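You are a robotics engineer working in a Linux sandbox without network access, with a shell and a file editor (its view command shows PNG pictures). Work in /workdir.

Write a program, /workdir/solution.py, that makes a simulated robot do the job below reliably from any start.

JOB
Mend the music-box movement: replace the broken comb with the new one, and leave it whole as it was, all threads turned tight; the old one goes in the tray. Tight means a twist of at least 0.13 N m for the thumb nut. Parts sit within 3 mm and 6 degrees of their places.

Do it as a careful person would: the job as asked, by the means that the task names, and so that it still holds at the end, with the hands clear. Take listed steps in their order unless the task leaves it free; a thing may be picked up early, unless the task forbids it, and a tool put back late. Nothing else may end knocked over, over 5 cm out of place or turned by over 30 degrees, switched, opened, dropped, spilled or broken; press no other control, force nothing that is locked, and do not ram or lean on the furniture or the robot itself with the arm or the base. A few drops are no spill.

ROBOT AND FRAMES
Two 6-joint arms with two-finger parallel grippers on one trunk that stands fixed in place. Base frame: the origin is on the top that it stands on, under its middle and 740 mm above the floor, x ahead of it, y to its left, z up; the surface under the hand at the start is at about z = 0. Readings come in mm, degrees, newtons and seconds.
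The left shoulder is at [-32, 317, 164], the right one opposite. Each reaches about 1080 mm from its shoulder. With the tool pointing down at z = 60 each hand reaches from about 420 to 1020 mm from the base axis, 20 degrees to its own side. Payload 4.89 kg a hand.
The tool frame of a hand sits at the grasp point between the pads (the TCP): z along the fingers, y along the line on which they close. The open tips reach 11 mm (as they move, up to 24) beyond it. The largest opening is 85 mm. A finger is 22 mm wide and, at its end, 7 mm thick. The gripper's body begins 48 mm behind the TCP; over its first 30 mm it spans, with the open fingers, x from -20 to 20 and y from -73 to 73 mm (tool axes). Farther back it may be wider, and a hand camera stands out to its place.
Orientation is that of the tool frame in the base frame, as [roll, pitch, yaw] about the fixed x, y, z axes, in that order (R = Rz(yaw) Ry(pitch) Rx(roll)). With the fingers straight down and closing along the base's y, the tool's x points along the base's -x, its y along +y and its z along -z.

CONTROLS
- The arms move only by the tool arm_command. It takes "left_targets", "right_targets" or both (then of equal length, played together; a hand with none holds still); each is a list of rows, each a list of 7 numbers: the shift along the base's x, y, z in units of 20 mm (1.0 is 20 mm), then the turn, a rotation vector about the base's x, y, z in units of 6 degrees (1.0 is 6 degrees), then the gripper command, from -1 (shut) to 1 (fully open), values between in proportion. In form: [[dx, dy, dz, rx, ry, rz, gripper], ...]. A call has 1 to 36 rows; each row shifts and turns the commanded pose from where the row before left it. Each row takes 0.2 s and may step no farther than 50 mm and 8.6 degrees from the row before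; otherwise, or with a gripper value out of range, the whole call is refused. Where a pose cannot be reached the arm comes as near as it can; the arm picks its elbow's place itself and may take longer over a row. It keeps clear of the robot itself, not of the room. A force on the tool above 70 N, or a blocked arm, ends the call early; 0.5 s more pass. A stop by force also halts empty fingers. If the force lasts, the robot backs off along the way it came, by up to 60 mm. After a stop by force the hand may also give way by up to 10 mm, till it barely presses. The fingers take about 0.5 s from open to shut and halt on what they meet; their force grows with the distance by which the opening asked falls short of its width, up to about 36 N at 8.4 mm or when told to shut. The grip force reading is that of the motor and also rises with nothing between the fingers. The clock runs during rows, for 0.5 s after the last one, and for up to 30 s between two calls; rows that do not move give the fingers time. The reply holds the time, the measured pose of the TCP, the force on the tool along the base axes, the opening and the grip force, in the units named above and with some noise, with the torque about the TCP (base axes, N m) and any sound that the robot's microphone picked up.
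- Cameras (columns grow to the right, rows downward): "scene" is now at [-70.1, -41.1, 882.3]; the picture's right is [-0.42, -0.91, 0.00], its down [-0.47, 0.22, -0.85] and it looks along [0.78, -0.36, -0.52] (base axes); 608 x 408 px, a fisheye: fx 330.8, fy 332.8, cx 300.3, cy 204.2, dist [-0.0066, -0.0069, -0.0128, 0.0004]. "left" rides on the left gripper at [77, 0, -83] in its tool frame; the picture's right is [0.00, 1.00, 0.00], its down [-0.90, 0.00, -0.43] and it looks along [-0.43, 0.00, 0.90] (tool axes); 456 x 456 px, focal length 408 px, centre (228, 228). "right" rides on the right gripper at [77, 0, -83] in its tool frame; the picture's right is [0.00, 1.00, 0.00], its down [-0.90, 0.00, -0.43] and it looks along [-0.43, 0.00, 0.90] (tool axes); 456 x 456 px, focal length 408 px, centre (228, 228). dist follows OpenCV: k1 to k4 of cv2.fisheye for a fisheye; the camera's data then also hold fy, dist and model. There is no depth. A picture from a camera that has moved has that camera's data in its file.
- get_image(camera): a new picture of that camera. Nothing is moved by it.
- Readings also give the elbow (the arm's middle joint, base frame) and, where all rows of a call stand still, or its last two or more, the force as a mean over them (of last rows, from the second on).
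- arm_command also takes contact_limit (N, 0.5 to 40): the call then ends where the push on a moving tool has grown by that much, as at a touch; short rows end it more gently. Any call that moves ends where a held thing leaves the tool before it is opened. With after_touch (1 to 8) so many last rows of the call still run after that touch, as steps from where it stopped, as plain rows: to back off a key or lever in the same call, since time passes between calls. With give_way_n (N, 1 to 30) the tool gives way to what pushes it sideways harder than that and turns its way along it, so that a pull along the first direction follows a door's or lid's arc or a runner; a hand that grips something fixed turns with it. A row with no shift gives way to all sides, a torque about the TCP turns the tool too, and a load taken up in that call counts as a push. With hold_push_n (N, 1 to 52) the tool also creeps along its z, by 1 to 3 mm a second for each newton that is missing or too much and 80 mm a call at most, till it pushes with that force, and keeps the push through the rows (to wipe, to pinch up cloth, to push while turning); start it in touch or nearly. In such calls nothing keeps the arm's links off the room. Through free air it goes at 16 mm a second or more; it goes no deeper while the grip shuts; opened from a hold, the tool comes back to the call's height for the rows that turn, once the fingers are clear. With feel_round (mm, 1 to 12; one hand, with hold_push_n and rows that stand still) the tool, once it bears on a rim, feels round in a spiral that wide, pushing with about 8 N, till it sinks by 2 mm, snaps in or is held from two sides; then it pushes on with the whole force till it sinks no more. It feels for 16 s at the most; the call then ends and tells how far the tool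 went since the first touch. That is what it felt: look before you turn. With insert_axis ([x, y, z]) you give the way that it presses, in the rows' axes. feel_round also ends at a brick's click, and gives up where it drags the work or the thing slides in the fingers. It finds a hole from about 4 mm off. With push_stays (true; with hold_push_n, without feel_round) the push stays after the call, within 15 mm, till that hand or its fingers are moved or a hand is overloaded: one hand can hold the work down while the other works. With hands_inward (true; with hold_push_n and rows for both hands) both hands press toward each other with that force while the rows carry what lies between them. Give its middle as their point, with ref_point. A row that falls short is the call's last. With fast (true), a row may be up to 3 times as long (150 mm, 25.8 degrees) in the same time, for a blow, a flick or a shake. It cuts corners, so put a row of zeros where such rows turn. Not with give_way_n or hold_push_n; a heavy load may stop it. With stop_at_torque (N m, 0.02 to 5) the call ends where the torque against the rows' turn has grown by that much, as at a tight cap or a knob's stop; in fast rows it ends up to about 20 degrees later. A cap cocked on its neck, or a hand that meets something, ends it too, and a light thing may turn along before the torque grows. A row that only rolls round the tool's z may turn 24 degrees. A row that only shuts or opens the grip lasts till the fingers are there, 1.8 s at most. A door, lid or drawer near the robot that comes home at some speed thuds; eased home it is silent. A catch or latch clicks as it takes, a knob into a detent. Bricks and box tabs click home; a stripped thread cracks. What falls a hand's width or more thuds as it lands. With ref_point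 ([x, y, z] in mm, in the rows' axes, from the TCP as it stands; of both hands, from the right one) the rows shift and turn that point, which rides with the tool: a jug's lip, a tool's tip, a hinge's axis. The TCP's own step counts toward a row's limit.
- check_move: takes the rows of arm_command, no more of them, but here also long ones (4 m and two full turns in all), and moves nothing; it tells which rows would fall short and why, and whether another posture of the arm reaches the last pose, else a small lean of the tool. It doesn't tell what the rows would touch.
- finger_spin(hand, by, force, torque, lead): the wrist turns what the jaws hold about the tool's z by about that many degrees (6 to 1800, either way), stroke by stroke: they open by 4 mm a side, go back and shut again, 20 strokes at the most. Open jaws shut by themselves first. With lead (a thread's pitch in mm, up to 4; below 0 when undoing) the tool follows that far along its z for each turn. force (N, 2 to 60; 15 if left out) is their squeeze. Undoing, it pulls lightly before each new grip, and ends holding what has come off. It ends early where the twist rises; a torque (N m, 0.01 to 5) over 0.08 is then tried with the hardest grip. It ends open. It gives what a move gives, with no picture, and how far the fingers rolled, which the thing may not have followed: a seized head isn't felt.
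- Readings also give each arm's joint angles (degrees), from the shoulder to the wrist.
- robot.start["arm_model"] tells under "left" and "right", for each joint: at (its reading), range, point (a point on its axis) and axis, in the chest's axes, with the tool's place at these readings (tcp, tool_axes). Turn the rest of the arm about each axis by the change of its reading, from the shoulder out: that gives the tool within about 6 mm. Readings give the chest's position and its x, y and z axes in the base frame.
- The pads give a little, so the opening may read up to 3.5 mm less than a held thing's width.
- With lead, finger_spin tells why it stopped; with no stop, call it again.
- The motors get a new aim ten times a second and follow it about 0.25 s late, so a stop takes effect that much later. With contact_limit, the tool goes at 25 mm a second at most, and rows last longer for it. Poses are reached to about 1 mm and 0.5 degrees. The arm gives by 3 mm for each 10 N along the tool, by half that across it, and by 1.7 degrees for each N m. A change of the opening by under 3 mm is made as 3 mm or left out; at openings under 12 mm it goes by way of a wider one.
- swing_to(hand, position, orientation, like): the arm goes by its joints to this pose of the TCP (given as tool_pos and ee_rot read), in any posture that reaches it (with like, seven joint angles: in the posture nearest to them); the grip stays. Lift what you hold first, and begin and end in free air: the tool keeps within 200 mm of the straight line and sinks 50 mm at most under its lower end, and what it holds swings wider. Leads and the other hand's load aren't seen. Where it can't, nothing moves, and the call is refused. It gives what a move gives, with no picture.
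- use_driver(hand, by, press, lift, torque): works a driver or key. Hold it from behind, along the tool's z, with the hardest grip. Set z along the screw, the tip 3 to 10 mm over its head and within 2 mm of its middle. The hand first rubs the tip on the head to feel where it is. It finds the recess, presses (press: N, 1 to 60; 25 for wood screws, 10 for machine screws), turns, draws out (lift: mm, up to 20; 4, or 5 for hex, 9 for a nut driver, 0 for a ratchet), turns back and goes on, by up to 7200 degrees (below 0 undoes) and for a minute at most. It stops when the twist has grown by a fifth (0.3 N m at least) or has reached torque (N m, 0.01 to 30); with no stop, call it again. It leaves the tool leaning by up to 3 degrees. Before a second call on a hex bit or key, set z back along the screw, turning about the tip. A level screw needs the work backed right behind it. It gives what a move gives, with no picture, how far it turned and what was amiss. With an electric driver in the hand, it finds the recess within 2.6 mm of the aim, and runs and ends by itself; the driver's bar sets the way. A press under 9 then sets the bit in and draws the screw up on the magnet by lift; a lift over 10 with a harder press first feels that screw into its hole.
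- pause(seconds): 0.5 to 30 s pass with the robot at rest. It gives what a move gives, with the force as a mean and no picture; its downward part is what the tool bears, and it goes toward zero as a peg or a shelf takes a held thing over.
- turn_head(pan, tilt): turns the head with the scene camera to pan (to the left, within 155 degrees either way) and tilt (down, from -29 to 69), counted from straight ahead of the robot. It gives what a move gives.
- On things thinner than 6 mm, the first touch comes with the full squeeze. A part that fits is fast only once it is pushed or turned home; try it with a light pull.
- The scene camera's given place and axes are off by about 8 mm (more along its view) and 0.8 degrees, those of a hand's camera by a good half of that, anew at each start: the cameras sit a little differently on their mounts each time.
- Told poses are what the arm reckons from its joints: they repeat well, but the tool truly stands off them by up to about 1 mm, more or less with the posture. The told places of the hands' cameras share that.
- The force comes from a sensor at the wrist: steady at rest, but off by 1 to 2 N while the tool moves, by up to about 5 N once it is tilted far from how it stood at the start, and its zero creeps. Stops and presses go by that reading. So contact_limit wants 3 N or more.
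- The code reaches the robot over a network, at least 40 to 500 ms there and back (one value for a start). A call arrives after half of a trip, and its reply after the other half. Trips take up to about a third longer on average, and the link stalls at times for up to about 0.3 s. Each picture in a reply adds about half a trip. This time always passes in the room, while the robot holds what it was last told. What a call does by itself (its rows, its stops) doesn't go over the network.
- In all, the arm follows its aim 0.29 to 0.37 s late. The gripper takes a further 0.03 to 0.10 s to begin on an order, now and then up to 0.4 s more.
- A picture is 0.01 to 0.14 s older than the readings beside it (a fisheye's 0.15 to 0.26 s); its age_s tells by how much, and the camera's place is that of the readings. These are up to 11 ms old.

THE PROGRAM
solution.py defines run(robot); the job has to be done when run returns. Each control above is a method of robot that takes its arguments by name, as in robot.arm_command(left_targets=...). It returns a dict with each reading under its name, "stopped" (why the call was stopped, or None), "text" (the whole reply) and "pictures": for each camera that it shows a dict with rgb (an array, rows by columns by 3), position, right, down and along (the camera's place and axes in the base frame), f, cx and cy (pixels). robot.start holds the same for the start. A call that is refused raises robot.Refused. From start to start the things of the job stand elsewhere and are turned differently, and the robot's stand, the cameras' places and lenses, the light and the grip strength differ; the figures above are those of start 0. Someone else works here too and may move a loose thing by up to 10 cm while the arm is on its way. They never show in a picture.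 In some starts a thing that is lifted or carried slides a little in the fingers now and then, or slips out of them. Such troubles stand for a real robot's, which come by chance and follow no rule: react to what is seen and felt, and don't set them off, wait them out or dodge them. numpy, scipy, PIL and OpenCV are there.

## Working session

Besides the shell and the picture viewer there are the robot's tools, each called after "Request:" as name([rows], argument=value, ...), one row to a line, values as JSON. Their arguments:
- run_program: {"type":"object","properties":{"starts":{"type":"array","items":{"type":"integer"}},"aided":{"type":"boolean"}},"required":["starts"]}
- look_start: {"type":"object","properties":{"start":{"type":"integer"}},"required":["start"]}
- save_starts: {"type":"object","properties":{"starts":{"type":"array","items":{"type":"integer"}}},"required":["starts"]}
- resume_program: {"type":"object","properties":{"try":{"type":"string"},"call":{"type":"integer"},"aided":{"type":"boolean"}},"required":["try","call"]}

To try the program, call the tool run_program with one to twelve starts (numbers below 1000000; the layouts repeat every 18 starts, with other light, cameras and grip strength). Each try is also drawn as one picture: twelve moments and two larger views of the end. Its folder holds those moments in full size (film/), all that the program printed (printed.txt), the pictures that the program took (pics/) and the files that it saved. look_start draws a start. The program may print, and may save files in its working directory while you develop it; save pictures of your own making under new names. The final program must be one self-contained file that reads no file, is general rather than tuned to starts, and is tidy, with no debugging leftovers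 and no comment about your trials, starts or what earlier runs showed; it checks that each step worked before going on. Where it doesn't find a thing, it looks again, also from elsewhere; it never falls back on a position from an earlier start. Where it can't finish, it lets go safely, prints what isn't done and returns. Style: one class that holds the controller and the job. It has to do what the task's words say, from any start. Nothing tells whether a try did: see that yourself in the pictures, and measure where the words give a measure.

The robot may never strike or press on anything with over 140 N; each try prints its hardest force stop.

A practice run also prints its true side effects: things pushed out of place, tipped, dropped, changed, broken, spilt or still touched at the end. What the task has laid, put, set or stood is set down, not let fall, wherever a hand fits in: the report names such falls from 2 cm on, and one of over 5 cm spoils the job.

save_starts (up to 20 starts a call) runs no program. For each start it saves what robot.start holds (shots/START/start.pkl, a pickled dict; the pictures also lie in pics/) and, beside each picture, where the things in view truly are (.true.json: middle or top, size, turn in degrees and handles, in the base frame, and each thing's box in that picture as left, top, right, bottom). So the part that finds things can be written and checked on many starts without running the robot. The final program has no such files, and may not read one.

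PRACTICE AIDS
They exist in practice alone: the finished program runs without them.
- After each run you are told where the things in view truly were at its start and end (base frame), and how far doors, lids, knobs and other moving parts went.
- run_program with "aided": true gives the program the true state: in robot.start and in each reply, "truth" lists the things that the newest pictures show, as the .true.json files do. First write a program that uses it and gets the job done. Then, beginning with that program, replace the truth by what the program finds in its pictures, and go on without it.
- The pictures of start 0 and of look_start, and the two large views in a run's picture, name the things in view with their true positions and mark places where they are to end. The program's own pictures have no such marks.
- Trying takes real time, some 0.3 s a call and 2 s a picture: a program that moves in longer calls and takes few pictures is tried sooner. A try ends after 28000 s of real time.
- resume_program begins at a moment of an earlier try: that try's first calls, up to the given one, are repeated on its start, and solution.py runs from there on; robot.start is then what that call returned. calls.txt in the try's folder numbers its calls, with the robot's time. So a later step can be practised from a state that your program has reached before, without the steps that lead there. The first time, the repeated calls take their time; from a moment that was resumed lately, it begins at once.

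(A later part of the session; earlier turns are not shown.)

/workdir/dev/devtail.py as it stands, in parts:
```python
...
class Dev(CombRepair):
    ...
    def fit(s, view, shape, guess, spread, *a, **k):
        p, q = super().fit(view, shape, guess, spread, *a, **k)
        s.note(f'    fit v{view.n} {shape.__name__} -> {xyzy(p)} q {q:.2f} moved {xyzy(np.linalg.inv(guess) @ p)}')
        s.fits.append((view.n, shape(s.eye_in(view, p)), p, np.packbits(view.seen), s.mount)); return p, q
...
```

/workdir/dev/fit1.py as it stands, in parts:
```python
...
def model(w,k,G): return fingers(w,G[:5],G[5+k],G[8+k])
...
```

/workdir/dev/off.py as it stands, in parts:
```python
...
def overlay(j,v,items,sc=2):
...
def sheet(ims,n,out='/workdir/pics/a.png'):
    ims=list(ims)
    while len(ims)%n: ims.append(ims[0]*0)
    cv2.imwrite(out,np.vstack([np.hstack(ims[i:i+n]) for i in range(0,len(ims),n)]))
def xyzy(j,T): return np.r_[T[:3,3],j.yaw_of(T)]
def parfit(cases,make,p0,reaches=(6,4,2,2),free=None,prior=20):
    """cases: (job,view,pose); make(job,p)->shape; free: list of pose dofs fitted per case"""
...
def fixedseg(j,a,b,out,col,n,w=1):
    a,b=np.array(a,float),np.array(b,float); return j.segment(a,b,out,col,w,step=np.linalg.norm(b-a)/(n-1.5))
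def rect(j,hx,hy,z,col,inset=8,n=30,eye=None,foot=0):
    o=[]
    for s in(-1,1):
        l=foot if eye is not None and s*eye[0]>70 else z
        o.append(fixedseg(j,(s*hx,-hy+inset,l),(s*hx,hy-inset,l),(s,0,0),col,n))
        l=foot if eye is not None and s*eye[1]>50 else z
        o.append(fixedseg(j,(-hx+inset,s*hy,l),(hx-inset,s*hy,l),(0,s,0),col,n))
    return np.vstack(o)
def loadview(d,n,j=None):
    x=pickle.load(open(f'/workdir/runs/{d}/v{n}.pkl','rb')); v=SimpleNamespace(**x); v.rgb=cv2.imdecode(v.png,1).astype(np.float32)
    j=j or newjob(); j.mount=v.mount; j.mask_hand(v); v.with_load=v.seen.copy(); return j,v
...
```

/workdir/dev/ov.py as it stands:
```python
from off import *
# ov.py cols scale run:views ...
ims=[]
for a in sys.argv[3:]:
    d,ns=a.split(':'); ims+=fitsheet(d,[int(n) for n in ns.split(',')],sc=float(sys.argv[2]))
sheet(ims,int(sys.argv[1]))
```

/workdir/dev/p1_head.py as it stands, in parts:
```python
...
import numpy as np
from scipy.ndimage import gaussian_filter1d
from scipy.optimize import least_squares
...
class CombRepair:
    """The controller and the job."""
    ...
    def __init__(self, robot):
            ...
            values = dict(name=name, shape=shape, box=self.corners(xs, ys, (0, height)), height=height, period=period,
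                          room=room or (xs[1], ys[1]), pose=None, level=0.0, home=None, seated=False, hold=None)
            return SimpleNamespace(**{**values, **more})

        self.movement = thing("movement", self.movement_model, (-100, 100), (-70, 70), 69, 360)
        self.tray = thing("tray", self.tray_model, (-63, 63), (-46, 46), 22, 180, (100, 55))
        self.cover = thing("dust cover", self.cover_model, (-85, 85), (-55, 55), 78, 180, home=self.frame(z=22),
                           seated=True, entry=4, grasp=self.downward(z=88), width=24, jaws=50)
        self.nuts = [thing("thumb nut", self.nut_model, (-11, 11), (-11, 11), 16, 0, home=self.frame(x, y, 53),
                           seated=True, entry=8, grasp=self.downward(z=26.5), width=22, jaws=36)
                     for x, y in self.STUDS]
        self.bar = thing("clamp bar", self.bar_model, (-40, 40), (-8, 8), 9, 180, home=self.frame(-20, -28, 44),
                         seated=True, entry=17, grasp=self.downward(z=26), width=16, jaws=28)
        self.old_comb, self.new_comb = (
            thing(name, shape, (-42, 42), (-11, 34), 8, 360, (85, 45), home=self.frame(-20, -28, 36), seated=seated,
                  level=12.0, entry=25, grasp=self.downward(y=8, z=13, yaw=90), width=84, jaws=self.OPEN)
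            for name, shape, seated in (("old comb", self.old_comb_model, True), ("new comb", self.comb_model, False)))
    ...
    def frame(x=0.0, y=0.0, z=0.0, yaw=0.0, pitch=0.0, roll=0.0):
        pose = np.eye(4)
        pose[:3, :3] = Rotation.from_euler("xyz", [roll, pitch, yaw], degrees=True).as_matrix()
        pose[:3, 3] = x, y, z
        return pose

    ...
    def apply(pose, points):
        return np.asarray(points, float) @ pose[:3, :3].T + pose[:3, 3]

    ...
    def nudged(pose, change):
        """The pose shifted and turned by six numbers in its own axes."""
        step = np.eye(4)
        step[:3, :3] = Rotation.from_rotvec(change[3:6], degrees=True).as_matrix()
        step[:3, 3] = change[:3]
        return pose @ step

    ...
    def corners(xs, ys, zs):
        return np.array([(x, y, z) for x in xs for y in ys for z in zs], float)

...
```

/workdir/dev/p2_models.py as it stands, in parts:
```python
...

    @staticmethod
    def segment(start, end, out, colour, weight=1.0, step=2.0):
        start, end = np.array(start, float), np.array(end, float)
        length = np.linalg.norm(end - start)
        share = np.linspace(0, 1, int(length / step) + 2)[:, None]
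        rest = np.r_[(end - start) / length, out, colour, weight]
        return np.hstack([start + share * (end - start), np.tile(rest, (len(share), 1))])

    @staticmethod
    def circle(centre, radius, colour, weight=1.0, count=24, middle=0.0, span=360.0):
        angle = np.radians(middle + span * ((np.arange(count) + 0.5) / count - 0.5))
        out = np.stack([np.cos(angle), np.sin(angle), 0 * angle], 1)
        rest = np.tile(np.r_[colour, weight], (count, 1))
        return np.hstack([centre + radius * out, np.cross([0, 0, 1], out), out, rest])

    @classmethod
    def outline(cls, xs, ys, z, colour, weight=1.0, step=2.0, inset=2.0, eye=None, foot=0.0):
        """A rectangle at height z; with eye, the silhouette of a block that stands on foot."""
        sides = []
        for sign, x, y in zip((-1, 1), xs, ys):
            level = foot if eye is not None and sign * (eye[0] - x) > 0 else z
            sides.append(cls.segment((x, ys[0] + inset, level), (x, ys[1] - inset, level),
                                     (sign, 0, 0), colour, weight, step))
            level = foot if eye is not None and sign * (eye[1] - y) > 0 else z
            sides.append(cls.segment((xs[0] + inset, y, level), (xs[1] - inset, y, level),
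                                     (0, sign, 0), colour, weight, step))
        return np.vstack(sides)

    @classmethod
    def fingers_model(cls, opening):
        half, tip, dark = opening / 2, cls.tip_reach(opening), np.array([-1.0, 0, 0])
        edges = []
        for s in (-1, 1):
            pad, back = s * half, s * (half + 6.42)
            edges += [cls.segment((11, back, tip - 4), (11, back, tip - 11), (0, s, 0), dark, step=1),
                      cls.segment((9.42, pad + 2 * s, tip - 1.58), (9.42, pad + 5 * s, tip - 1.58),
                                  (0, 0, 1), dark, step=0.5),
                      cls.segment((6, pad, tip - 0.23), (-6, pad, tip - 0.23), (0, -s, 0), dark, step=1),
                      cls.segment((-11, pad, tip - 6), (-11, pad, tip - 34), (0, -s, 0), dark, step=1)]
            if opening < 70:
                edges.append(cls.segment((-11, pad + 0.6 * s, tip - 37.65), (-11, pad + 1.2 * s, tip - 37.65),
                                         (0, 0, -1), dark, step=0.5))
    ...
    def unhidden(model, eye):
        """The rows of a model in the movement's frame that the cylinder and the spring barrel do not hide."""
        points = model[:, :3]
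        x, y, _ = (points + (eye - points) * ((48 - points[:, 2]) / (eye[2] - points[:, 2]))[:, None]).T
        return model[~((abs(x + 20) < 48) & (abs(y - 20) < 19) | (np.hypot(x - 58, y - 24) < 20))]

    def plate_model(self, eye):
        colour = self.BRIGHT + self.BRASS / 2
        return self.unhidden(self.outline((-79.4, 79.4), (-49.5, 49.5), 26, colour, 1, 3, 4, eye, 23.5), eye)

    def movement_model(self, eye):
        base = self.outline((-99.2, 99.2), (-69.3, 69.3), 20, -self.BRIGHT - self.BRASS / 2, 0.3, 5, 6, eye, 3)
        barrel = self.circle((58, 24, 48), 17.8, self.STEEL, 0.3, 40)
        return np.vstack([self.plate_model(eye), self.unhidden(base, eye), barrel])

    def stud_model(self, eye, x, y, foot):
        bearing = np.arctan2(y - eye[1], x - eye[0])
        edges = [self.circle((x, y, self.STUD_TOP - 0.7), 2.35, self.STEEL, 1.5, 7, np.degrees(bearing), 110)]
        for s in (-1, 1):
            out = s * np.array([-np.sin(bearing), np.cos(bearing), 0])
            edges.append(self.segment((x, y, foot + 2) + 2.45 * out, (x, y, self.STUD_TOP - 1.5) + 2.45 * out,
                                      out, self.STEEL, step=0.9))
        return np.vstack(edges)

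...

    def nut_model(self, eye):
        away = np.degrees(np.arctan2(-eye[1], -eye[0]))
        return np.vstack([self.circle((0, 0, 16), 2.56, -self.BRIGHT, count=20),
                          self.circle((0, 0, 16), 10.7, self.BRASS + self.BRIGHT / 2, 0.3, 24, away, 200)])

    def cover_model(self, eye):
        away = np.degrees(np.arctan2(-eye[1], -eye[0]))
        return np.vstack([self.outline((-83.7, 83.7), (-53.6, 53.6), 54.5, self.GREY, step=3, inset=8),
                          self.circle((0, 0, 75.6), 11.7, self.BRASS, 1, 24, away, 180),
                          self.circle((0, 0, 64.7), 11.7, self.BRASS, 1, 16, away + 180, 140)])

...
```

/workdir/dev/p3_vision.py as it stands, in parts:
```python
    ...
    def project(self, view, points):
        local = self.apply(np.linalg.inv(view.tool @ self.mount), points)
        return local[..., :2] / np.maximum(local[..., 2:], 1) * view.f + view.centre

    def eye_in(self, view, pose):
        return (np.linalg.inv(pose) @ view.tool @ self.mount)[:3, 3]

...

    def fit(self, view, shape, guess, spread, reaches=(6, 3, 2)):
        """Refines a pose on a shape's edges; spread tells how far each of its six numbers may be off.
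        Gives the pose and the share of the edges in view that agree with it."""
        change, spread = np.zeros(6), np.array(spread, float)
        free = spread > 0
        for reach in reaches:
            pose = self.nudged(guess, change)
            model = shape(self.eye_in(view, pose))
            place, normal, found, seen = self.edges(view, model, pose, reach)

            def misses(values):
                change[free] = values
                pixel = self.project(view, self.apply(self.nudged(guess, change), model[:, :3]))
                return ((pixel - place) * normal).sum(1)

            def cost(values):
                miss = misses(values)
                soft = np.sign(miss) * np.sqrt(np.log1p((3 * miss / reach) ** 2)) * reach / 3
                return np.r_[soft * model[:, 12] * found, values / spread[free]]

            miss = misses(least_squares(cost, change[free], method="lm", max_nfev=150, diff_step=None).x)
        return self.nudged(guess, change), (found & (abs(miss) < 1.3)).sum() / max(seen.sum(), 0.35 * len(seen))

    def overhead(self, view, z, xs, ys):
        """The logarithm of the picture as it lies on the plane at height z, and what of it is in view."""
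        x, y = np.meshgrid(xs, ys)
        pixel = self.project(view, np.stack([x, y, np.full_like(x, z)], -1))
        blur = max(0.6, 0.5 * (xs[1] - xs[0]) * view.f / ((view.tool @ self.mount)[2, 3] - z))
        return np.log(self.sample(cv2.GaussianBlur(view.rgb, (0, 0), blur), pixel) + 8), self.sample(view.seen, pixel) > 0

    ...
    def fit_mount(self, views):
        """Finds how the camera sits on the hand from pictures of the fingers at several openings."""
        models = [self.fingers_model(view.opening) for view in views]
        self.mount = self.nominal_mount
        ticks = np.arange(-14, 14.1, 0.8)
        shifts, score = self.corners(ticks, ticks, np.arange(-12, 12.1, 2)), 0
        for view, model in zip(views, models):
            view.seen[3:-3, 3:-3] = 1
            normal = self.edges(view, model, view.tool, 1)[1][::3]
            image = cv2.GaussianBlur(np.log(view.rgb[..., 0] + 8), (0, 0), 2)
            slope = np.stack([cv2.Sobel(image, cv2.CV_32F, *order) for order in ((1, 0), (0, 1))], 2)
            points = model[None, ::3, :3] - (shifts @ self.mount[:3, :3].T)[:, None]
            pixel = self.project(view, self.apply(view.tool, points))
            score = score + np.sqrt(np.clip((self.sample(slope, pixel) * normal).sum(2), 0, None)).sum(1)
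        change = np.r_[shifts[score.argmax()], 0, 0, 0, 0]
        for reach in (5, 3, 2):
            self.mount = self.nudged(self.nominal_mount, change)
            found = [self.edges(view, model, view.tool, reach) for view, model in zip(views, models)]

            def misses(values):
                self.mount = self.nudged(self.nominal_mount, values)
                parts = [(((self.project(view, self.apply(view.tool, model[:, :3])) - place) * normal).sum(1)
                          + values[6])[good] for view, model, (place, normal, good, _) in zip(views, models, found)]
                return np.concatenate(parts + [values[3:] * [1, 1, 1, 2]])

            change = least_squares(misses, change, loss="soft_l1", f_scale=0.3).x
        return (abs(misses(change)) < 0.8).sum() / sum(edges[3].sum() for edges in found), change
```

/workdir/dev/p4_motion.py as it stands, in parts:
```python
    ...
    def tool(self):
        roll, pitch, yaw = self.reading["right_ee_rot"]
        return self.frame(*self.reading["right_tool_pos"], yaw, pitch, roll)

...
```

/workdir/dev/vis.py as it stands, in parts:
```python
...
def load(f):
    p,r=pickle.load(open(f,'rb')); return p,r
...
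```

```bash
cd /workdir/dev && cat > t9.py <<'E'
from off import *
import re
rng=np.random.default_rng(0)
def variants(j):
    col=-j.BRIGHT-j.BRASS/2
    def mk(foot,drop=False):
        def m(eye):
            base=j.outline((-99.2,99.2),(-69.3,69.3),20,col,0.3,5,6,eye,foot)
            if drop: base=base[base[:,2]==20]
            return np.vstack([j.plate_model(eye),j.unhidden(base,eye),j.circle((58,24,48),17.8,j.STEEL,0.3,40)])
        return m
    return dict(f3=mk(3),f20=mk(20.01),f21=mk(21.5),drop=mk(3,True))
R={}
for s in (0,1,2,3,4,5,6,7,8,9,10):
    d=f'012_start{s}'; fits,_=pickle.load(open(f'../runs/{d}/fits.pkl','rb')); L=open(f'../runs/{d}/log.txt').read()
    ns=[int(n) for n in re.findall(r'fit v(\d+) movement',L) if int(n)>6]
    for n in ns:
        F=[f for f in fits if f[0]==n]
        j,v=loadview(d,n); j.mount=F[0][4]; v.seen=np.unpackbits(F[0][3]).reshape(456,456)
        t=[t for t in v.truth if 'movement' in t['name']]
        if not t: continue
        T=j.frame(*t[0]['centre'][:2],0,t[0]['yaw'])
        for k,m in variants(j).items():
            g=j.nudged(T,np.r_[rng.uniform(-1.5,1.5,2),0,0,0,rng.uniform(-1,1)])
            p,q=j.fit(v,m,g,(5,5,1,0,0,5),(10,5,3,2))
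            e=np.linalg.inv(T)@p
            R.setdefault(k,[]).append((s,n,q,*xyzy(j,e),v.held[0]=='dust cover' if v.held else 0))
for k,r in R.items():
    r=np.array(r); print(k,'q pct',np.percentile(r[:,2],[0,5,25,50]),'xy err pct',np.percentile(np.hypot(r[:,3],r[:,4]),[50,90,100]))
    print(r[(r[:,2]<.7)|(np.hypot(r[:,3],r[:,4])>2.5)][:8]) if k=='drop' else 0
E
time python3 t9.py
```

```text
f3 q pct [0.6  0.63 0.7  0.75] xy err pct [0.79 1.31 1.74]
f20 q pct [0.59 0.64 0.68 0.73] xy err pct [0.79 1.31 1.74]
f21 q pct [0.59 0.64 0.68 0.73] xy err pct [0.79 1.31 1.74]
drop q pct [0.64 0.68 0.78 0.85] xy err pct [0.79 1.31 1.74]
[[ 3.   19.    0.66  0.49 -0.82  0.73  0.07  0.  ]
 [ 5.    7.    0.67  0.24  1.05  0.39 -0.48  0.  ]
 [ 5.   23.    0.69  0.24  0.69  0.5   0.25  0.  ]
 [ 6.    7.    0.64  1.13 -1.11  0.76 -0.38  0.  ]
 [ 6.   11.    0.7   0.51 -1.43  1.71 -0.36  0.  ]
 [ 6.   15.    0.68  0.78 -1.09  1.58  0.11  0.  ]
 [ 6.   72.    0.69  0.83 -1.01  1.47  0.14  1.  ]
 [ 6.   78.    0.68  1.04 -0.8   1.4   0.1   1.  ]]
real	0m12.962s
user	0m12.615s
sys	0m0.172s
```

```bash
cd /workdir/dev && python3 ov.py 3 1.2 012_start3:19 012_start5:7,23 012_start6:11,15 012_start2:11
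```

```text
(no output)
```

View /workdir/pics/a.png

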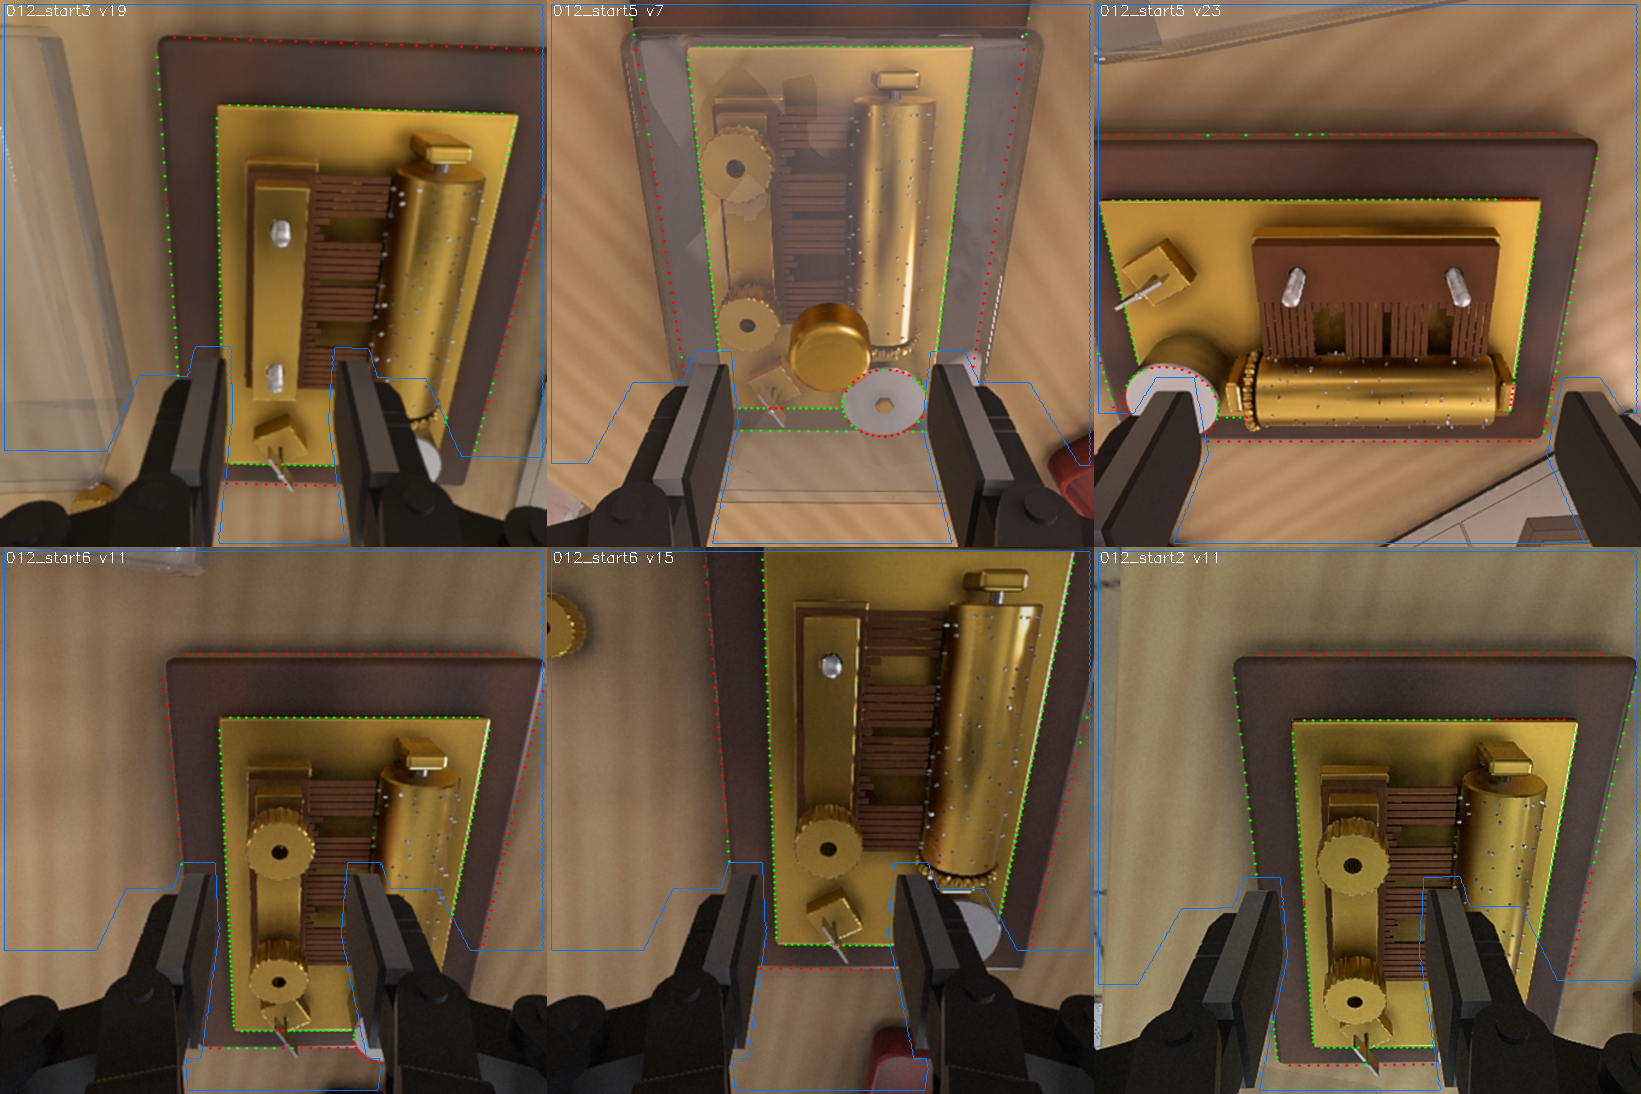

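```bash
cd /workdir/dev && cat > t10.py <<'E'
from off import *
ims=[]
for d,n in (('012_start0',53),('012_start0',52),('012_start0',54),('012_start0',56),('012_start0',49),('012_start6',52),('012_start6',51),('012_start7',52),('012_start2',45),('012_start4',44)):
    j,v=loadview(d,n); T=[t for t in v.truth if t['name']=='thumb nut' and t['centre'][2]<20]
    if not T: continue
    c=j.project(v,np.array(T[0]['centre'],float)); dist=np.linalg.norm((v.tool@j.mount)[:3,3]-T[0]['centre']); h=22*v.f/dist
    M=np.array([[160/h,0,160-160/h*c[0]],[0,160/h,160-160/h*c[1]]])
    im=cv2.warpAffine(v.rgb[:,:,::-1].astype(np.uint8),M,(320,320),flags=cv2.INTER_CUBIC); cv2.putText(im,f'{d} v{n} {dist:.0f}',(3,14),0,.45,(255,255,255)); ims.append(im)
sheet(ims,5)
E
python3 t10.py
```

```text
(no output)
```

View /workdir/pics/a.png

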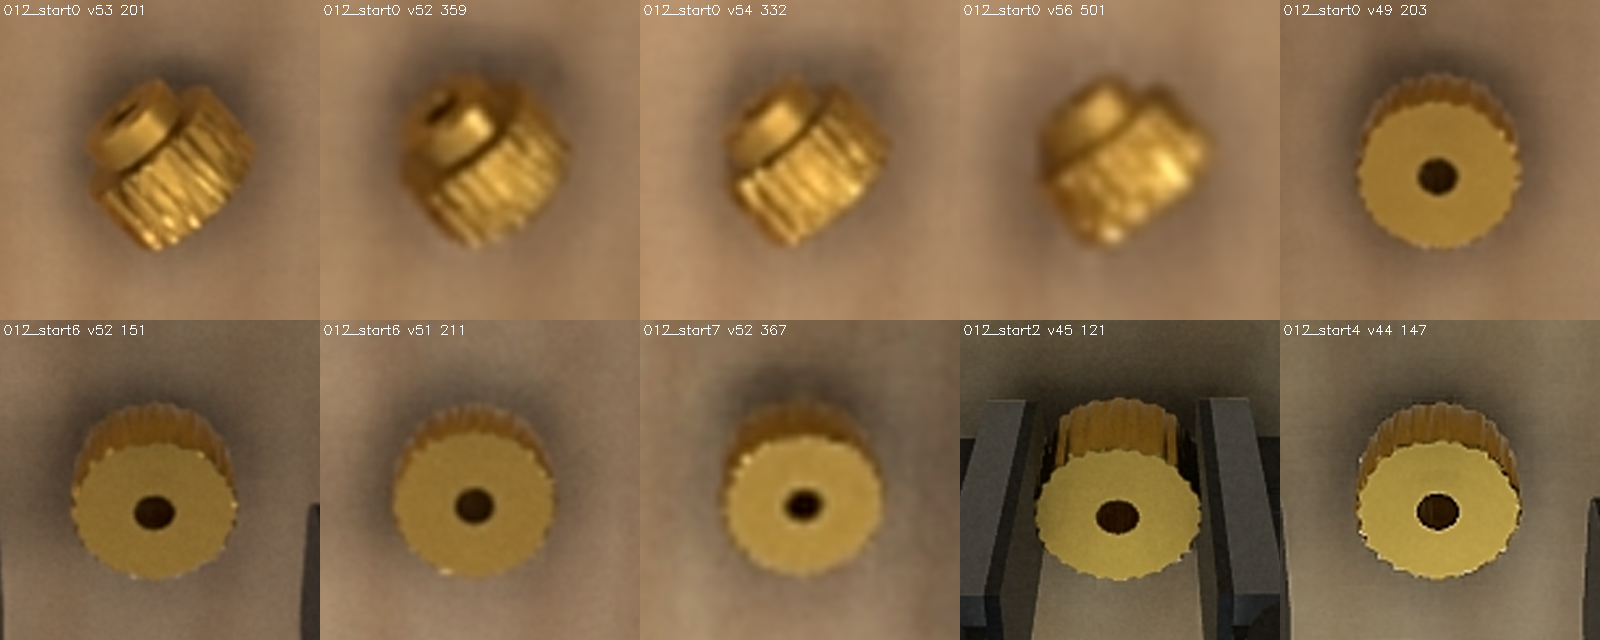

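```bash
cd /workdir/dev && mkdir -p old1 && cp p?_*.py devtail.py off.py old1/ && python3 - <<'E'
import re
s=open('p1_head.py').read()
s=s.replace('''    @staticmethod
    def nudged(pose, change):
        """The pose shifted and turned by six numbers in its own axes."""
        step = np.eye(4)
        step[:3, :3] = Rotation.from_rotvec(change[3:6], degrees=True).as_matrix()
        step[:3, 3] = change[:3]
        return pose @ step
''','''    @staticmethod
    def nudged(pose, change):
        """The pose shifted, and turned about its origin, by six numbers."""
        pose = pose.copy()
        pose[:3, :3] = Rotation.from_rotvec(change[3:6], degrees=True).as_matrix() @ pose[:3, :3]
        pose[:3, 3] += change[:3]
        return pose
''')
s=s.replace("from scipy.ndimage","from scipy.linalg import eigvalsh\nfrom scipy.ndimage")
open('p1_head.py','w').write(s)

s=open('p2_models.py').read()
s=s.replace('''    @classmethod
    def fingers_model''','''    @classmethod
    def cylinder(cls, eye, radius, zs, colour, weight=1.0, count=28):
        """The silhouette of a cylinder round the z axis."""
        bearing = np.degrees(np.arctan2(eye[1], eye[0]))
        facing = 2 * np.degrees(np.arccos(radius / max(radius, np.hypot(eye[0], eye[1]))))
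        edges = []
        for sign, z in zip((-1, 1), zs):
            middle, span = (bearing + 180, 360 - facing) if sign * (eye[2] - z) > 0 else (bearing, facing)
            edges.append(cls.circle((0, 0, z), radius, colour, weight, int(count * span / 360), middle, span))
            edges[-1][:, 8] = sign
            if abs(eye[2]) < 1.5 * np.hypot(eye[0], eye[1]):
                out = cls.frame(yaw=bearing + sign * facing / 2)[:3, 0]
                ends = [radius * out + (0, 0, level) for level in (zs[0] + 1, zs[1] - 1)]
                edges.append(cls.segment(*ends, out, colour, weight))
        return np.vstack(edges)

    @staticmethod
    def beside(model, eye, radius, zs):
        """The rows of a model that are seen neither before nor behind a cylinder round the z axis."""
        sight = eye - model[:, :3]
        sight /= np.linalg.norm(sight, axis=1, keepdims=True)
        x, y, z = (model[:, :3] + np.arange(-25, 25, 0.5)[:, None, None] * sight).T
        return model[~((np.hypot(x, y) < radius) & (z > zs[0]) & (z < zs[1])).any(1)]

    @classmethod
    def fingers_model''')
a=s.index('    def plate_model'); b=s.index('    def stud_model')
s=s[:a]+'''    def plate_model(self, eye):
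        plate = self.outline((-79.4, 79.4), (-49.5, 49.5), 26, self.BRIGHT + self.BRASS / 2, 1, 3, 4, eye, 23.5)
        return self.unhidden(plate, eye)

    def movement_model(self, eye):
        base = self.outline((-99.2, 99.2), (-69.3, 69.3), 20, -self.BRIGHT - self.BRASS / 2, 0.3, 5, 6, eye, 3)
        barrel = self.circle((58, 24, 48), 17.8, self.STEEL, 0.3, 40)
        return np.vstack([self.plate_model(eye), self.unhidden(base, eye), barrel])

'''+s[b:]
a=s.index('    def nut_model'); b=s.index('    def cover_model')
s=s[:a]+'''    def nut_model(self, eye):
        head, collar = (10.8, (6, 16)), (7.0, (0, 6))
        edges = [self.beside(self.cylinder(eye, *one, self.BRASS, 0.4), eye, *other)
                 for one, other in ((head, collar), (collar, head))]
        if abs(eye[2]) > 0.7 * np.hypot(eye[0], eye[1]):
            edges.append(self.circle((0, 0, 16 * (eye[2] > 0)), 2.56, -self.BRIGHT, count=20))
        return np.vstack(edges)

'''+s[b:]
open('p2_models.py','w').write(s)

s=open('p3_vision.py').read()
a=s.index('    def fit(self'); b=s.index('    def overhead')
s=s[:a]+'''    def fit(self, views, shape, guess, spread, reaches=(6, 3, 2)):
        """Refines a pose on a shape's edges; spread tells how far each of its six numbers may be off.
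        Gives the pose and the share of the edges in view that agree with it, in the worst direction."""
        change, spread = np.zeros(6), np.array(spread, float)
        free = spread > 0
        for reach in reaches:
            pose = self.nudged(guess, change)
            pairs = [(view, shape(self.eye_in(view, pose))) for view in views]
            place, normal, found, seen = map(np.concatenate, zip(*(self.edges(*pair, pose, reach) for pair in pairs)))
            rows = np.vstack([model for _, model in pairs])

            def misses(values):
                change[free] = values
                trial = self.nudged(guess, change)
                pixel = np.vstack([self.project(view, self.apply(trial, model[:, :3])) for view, model in pairs])
                return ((pixel - place) * normal).sum(1)

            def cost(values):
                miss = misses(values)
                soft = np.sign(miss) * np.sqrt(np.log1p((3 * miss / reach) ** 2)) * reach / 3
                return np.r_[soft * rows[:, 12] * found, values / spread[free]]

            agree = found & (abs(misses(least_squares(cost, change[free], method="lm", max_nfev=150).x)) < 1.3)
        pose = self.nudged(guess, change)
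        out = rows[:, 6:9] @ pose[:2, :3].T
        worst = eigvalsh(out[agree].T @ out[agree], out[seen].T @ out[seen] + np.eye(2) / 2)[0]
        return pose, min(worst, agree.sum() / (0.35 * len(rows) / len(views)))

'''+s[b:]
s=s.replace("points = model[None, ::3, :3] - (shifts @ self.mount[:3, :3].T)[:, None]","points = model[None, ::3, :3] - shifts[:, None]")
s=s.replace("""        shifts, score = self.corners(ticks, ticks, np.arange(-12, 12.1, 2)), 0
""","""        shifts, score = self.corners(ticks, ticks, np.arange(-12, 12.1, 2)) @ self.mount[:3, :3].T, 0
""")
open('p3_vision.py','w').write(s)
E
cat > t11.py <<'E'
from off import *
import re
# refit every logged fit with the new models; tabulate quality by kind
R={}
for s in (0,1,2,3,4,5,6,7,8,9,10):
    d=f'012_start{s}'; fits,_=pickle.load(open(f'../runs/{d}/fits.pkl','rb')); L=open(f'../runs/{d}/log.txt').read()
    names=re.findall(r'fit v(\d+) (\w+) ->',L); assert len(names)==len(fits)
    for (n,name),F in zip(names,fits):
        n=int(n)
        if n<7: continue
        j,v=loadview(d,n); j.mount=F[4]; v.seen=np.unpackbits(F[3]).reshape(456,456)
        tn={'movement_model':'music box movement','shape':'music box movement','nut_model':'thumb nut','bar_model':'clamp bar','cover_model':'dust cover','comb_model':'new comb','old_comb_model':'broken comb','tray_model':'tray'}[name]
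        T=[t for t in v.truth if t['name']==tn]
        c=j.apply(F[2],[0,11.5*('comb' in tn),0])
        ok=[t for t in T if np.hypot(*(c[:2]-t['centre'][:2]))<4 and abs(t['foot_top_z'][0]-c[2])<4.5]
        shape=j.plate_model if 'movement' in tn else getattr(j,name)
        p,q=j.fit([v],shape,F[2],(5,5,1*(name=='movement_model'),0,0,5*(name!='nut_model')))
        held=bool(v.held and v.held[0].split()[-1]==tn.split()[-1])
        dist=np.linalg.norm((v.tool@j.mount)[:3,3]-p[:3,3])
        key=(name,'held' if held else ('on' if p[2,3]>20 else 'loose'),'near' if dist<175 else 'far',bool(ok))
        R.setdefault(key,[]).append((q,s,n))
for k in sorted(R):
    r=sorted(R[k]); q=np.array([x[0] for x in r]); print(k,len(r),np.percentile(q,[10,50]),[f'{a:.2f}@{b}:{c}' for a,b,c in (r[:4] if k[3] else r[-3:])])
E
time python3 t11.py
```

```text
('bar_model', 'held', 'near', True) 49 [0.44 0.55] ['0.40@10:40', '0.42@9:22', '0.42@3:41', '0.44@3:22']
('bar_model', 'loose', 'far', True) 9 [0.55 0.64] ['0.42@10:36', '0.58@5:36', '0.61@3:36', '0.62@4:36']
('bar_model', 'loose', 'near', True) 9 [0.7  0.81] ['0.63@3:37', '0.72@10:37', '0.78@5:37', '0.80@0:37']
('bar_model', 'on', 'far', True) 1 [0.53 0.53] ['0.53@6:42']
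('bar_model', 'on', 'near', True) 19 [0.47 0.52] ['0.42@10:20', '0.45@0:42', '0.47@1:20', '0.47@5:20']
('comb_model', 'held', 'near', True) 33 [0.34 0.88] ['0.31@9:42', '0.31@9:34', '0.34@9:44', '0.34@9:36']
('comb_model', 'loose', 'far', True) 10 [0.99 0.99] ['0.99@5:29', '0.99@0:29', '0.99@3:29', '0.99@8:29']
('comb_model', 'loose', 'near', True) 10 [0.93 0.98] ['0.88@10:30', '0.94@6:30', '0.95@5:30', '0.97@4:30']
('comb_model', 'on', 'far', True) 5 [0.87 0.89] ['0.86@6:35', '0.88@7:35', '0.89@4:35', '0.92@10:35']
('comb_model', 'on', 'near', True) 4 [0.89 0.9 ] ['0.89@2:35', '0.89@3:35', '0.90@5:35', '0.91@0:35']
('cover_model', 'held', 'far', True) 57 [0.49 0.73] ['0.40@6:67', '0.41@4:60', '0.44@4:9', '0.45@6:74']
('cover_model', 'loose', 'far', True) 24 [0.4  0.78] ['0.37@8:55', '0.39@7:59', '0.40@6:63', '0.40@6:64']
('cover_model', 'on', 'far', True) 19 [0.7  0.83] ['0.57@6:81', '0.68@3:61', '0.70@4:8', '0.72@6:8']
('movement_model', 'loose', 'far', False) 6 [0.55 0.69] ['0.70@10:50', '0.73@10:49', '0.75@10:46']
('movement_model', 'loose', 'far', True) 113 [0.91 0.97] ['-0.00@10:57', '-0.00@5:32', '-0.00@9:37', '0.62@9:12']
('nut_model', 'held', 'near', True) 81 [0.48 0.69] ['0.41@6:14', '0.45@3:51', '0.45@3:14', '0.46@6:45']
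('nut_model', 'loose', 'far', False) 44 [0.22 0.43] ['0.78@0:89', '0.89@0:70', '0.90@0:75']
('nut_model', 'loose', 'far', True) 22 [0.54 0.58] ['0.31@0:52', '0.48@3:43', '0.54@10:43', '0.54@6:57']
('nut_model', 'loose', 'near', False) 3 [0. 0.] ['0.00@0:50', '0.00@7:50', '0.21@0:84']
('nut_model', 'loose', 'near', True) 18 [0.48 0.55] ['0.43@3:44', '0.47@6:44', '0.49@0:44', '0.50@3:50']
('nut_model', 'on', 'near', False) 1 [0.23 0.23] ['0.23@10:52']
('nut_model', 'on', 'near', True) 38 [0.44 0.49] ['0.42@3:54', '0.43@9:17', '0.44@1:16', '0.44@6:16']
('old_comb_model', 'held', 'near', False) 4 [0.03 0.12] ['0.09@3:27', '0.15@5:27', '0.32@6:27']
('old_comb_model', 'held', 'near', True) 17 [-0.   0.4] ['-0.00@5:25', '-0.00@2:27', '0.00@9:28', '0.00@0:27']
('old_comb_model', 'loose', 'far', False) 5 [0.5 0.5] ['0.50@1:27', '0.52@1:29', '0.54@1:30']
('old_comb_model', 'loose', 'far', True) 10 [-0.    0.01] ['-0.00@10:28', '-0.00@8:28', '-0.00@3:28', '0.00@0:28']
('old_comb_model', 'on', 'near', True) 11 [0.6  0.94] ['0.50@0:24', '0.60@10:24', '0.87@9:25', '0.93@1:24']
('shape', 'loose', 'far', False) 3 [0.28 0.43] ['0.25@7:63', '0.43@5:59', '0.72@10:51']
('shape', 'loose', 'far', True) 95 [0.73 0.95] ['0.06@6:79', '0.58@5:33', '0.60@2:20', '0.63@9:13']
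('shape', 'loose', 'near', True) 3 [0.65 0.7 ] ['0.63@1:24', '0.70@0:24', '0.80@2:24']
('tray_model', 'loose', 'far', True) 10 [0.53 0.61] ['0.46@3:26', '0.54@7:26', '0.55@6:26', '0.57@5:26']
real	0m12.717s
user	0m12.408s
sys	0m0.271s
```

```bash
cd /workdir/dev && cat >> off.py <<'E'
def refit(d,n,name,spread=None,k=0,size=330,half=None):
    import re
    fits,_=pickle.load(open(f'/workdir/runs/{d}/fits.pkl','rb')); names=re.findall(r'fit v(\d+) (\w+) ->',open(f'/workdir/runs/{d}/log.txt').read())
    F=[F for (m,nm),F in zip(names,fits) if int(m)==n and nm==name][k]
    j,v=loadview(d,n); j.mount=F[4]; v.seen=np.unpackbits(F[3]).reshape(456,456)
    shape=j.plate_model if name in('shape','movement_model') else getattr(j,name)
    p,q=j.fit([v],shape,F[2],spread or (5,5,0,0,0,5*(name!='nut_model')))
    return crop(j,v,shape,p,f'{d[4:]} v{n} q{q:.2f}',size)
def crop(j,v,shape,p,label,size=330):
    px=np.clip(j.project(v,j.apply(p,shape(j.eye_in(v,p))[:,:3])),0,455); c=(px.min(0)+px.max(0))/2; h=(px.max(0)-px.min(0)).max()/2+10
    sc=size/2/h; im=overlay(j,v,[(shape,p)],sc); im=cv2.getRectSubPix(im,(size,size),tuple(float(x) for x in (c+.5)*sc))
    cv2.putText(im,label,(3,14),0,.45,(255,255,255)); return im
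E
python3 -c "
from off import *
L=[('3',43,'nut_model'),('10',43,'nut_model'),('3',44,'nut_model'),('6',14,'nut_model'),('9',17,'nut_model'),('10',36,'bar_model'),('5',36,'bar_model'),('10',40,'bar_model'),('10',20,'bar_model'),('0',42,'bar_model'),('8',55,'cover_model'),('4',60,'cover_model'),('3',26,'tray_model'),('9',12,'movement_model'),('5',33,'shape')]
sheet([refit('012_start'+s,n,m) for s,n,m in L],5)"
```

```text
(no output)
```

View /workdir/pics/a.png

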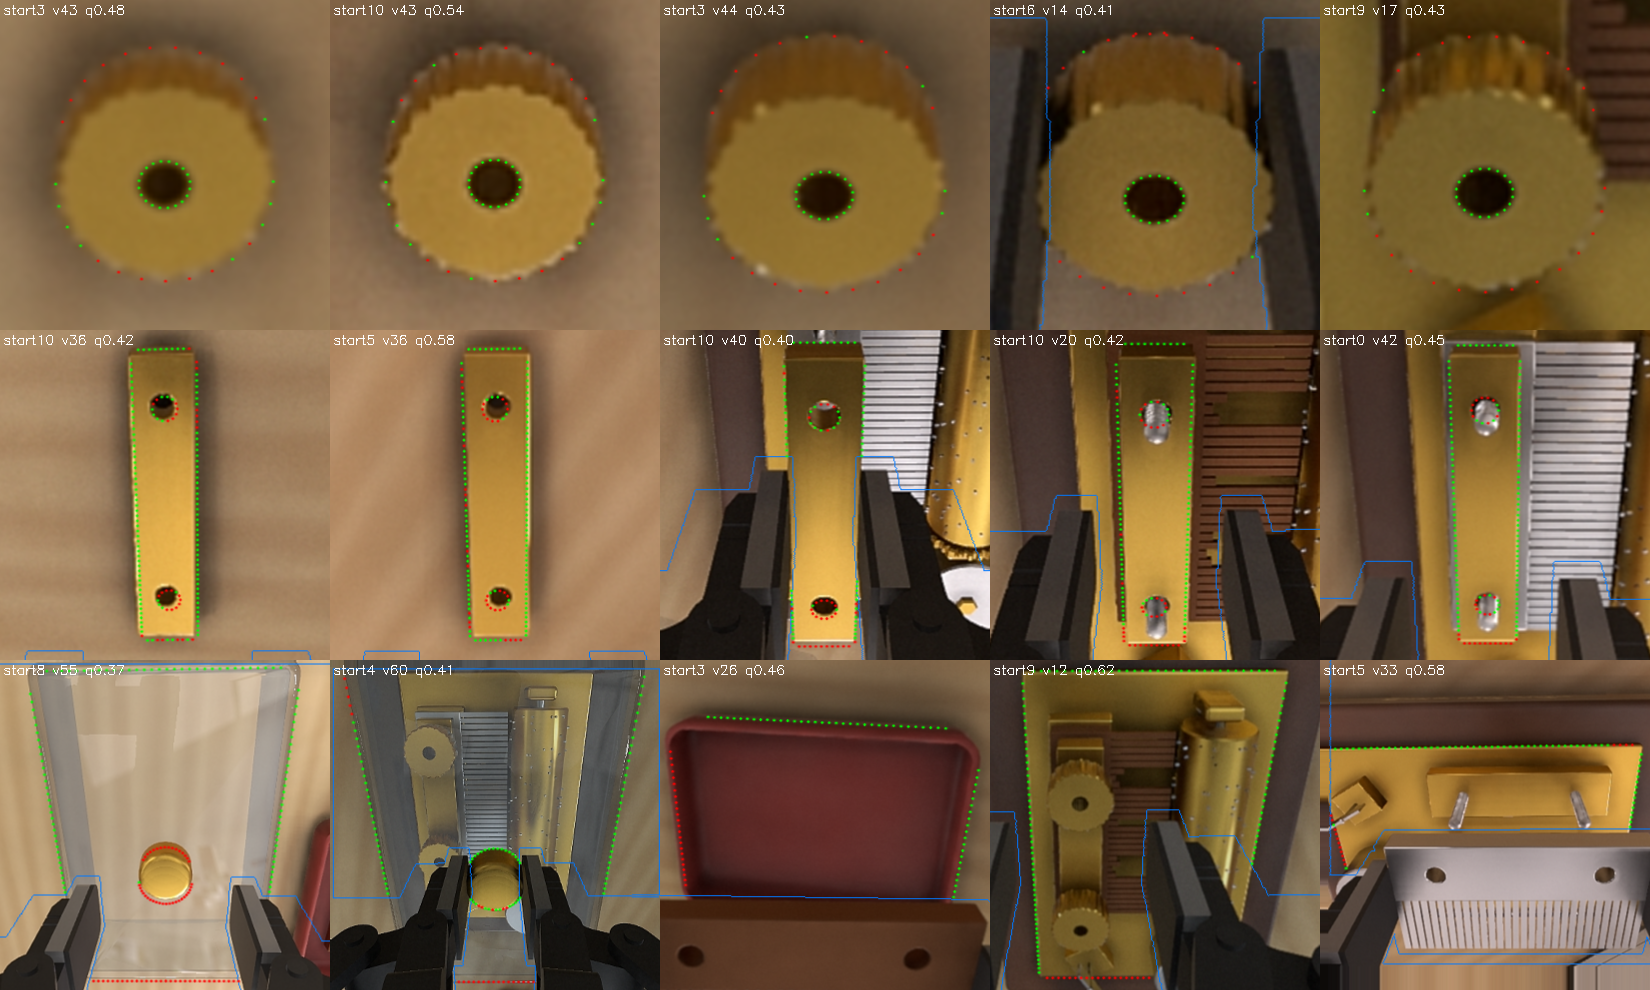

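```bash
cd /workdir/dev && cat >> off.py <<'E'
def allfits(runs,name,cond=lambda j,v,T:True):
    import re; out=[]
    for d in runs:
        fits,_=pickle.load(open(f'/workdir/runs/{d}/fits.pkl','rb')); names=re.findall(r'fit v(\d+) (\w+) ->',open(f'/workdir/runs/{d}/log.txt').read())
        for (n,nm),F in zip(names,fits):
            if nm!=name or int(n)<7: continue
            j,v=loadview(d,int(n)); j.mount=F[4]; v.seen=np.unpackbits(F[3]).reshape(456,456); v.label=f'{d[4:]} v{n}'
            if cond(j,v,F[2]): out.append((j,v,F[2]))
    return out
B12=[f'012_start{s}' for s in (0,1,2,3,4,5,6,7,8,9,10)]
def near_truth(name,dy=0,tol=4):
    def c(j,v,T):
        p=j.apply(T,[0,dy,0]); return any(t['name']==name and np.hypot(*(p[:2]-t['centre'][:2]))<tol and abs(t['foot_top_z'][0]-p[2])<4.5 and t['tilt']<5 for t in v.truth)
    return c
E
cat > t12.py <<'E'
from off import *
C=[c for c in allfits(B12[1:],'nut_model',near_truth('thumb nut')) if c[2][2,3]<10 and c[1].opening>30]
print(len(C))
for col,nm in ((CombRepair.BRASS,'brass'),(CombRepair.BRASS+CombRepair.BRIGHT/2,'mix')):
  def mk(j,p):
    def m(eye):
        b=np.degrees(np.arctan2(eye[1],eye[0]))
        return np.vstack([j.circle((0,0,16),p[0],-j.BRIGHT,count=20),j.circle((0,0,16),p[1],col,1,14,b+180,180),j.circle((0,0,p[3]),p[2],col,1,14,b,160)])
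    return m
  print(nm,end=' '); parfit(C[::2],mk,[2.56,10.5,10.5,6],(4,3,2,2),[0,1])
C=[c for c in allfits(B12,'bar_model',near_truth('clamp bar')) if c[2][2,3]<10 and c[1].opening>25]
def mk(j,p):
    def m(eye):
        s=np.sign(eye[0])
        return np.vstack([j.circle((x*p[5],0,9),p[0],-j.BRIGHT,count=16) for x in(-1,1)]+[fixedseg(j,(-38,y*p[1],9),(38,y*p[1],9),(0,y,0),j.BRASS+j.BRIGHT/2,20) for y in (-1,1)]+[fixedseg(j,(-s*p[2],-6,9),(-s*p[2],6,9),(-s,0,0),j.BRASS+j.BRIGHT/2,10),fixedseg(j,(s*p[3],-6,9),(s*p[3],6,9),(s,0,0),j.BRIGHT,10),fixedseg(j,(s*40,-6,p[4]),(s*40,6,p[4]),(s,0,0),j.BRASS,10)])
    return m
print('bar',len(C),end=' '); p,P=parfit(C,mk,[3.1,7.9,39.9,39.9,0,27],(6,4,3,2,2),[0,1,5])
ims=[crop(j,v,mk(j,p),T,v.label) for (j,v,_),T in list(zip(C,P))[:5]]
C=allfits(B12,'tray_model',near_truth('tray',tol=8))
def mk(j,p):
    def m(eye):
        return rect(j,p[0],p[1],p[2],j.RED,12,20,eye,p[3])
    return m
C+= [c for c in allfits(B12,'tray_model') if 0]
print('tray',len(C),end=' '); p,P=parfit(C,mk,[62.5,45.3,20,1],(8,6,4,3,2),[0,1,5])
ims+=[crop(j,v,mk(j,p),T,v.label) for (j,v,_),T in list(zip(C,P))[:10]]
sheet(ims,5)
E
time python3 t12.py
```

```text
36
brass params [ 2.57 10.54 10.33  8.1 ] inliers 0.94 found 864 / 864 med 0.21
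mix params [ 2.57 10.38 10.24  7.57] inliers 1.0 found 864 / 864 med 0.16
bar 18 params [ 3.07  7.94 39.65 40.07  0.36 27.01] inliers 0.91 found 1823 / 1836 med 0.21
tray 10 params [63.07 45.32 18.28  1.  ] inliers 0.98 found 553 / 553 med 0.18
real	0m20.268s
user	0m29.638s
sys	0m0.531s
```

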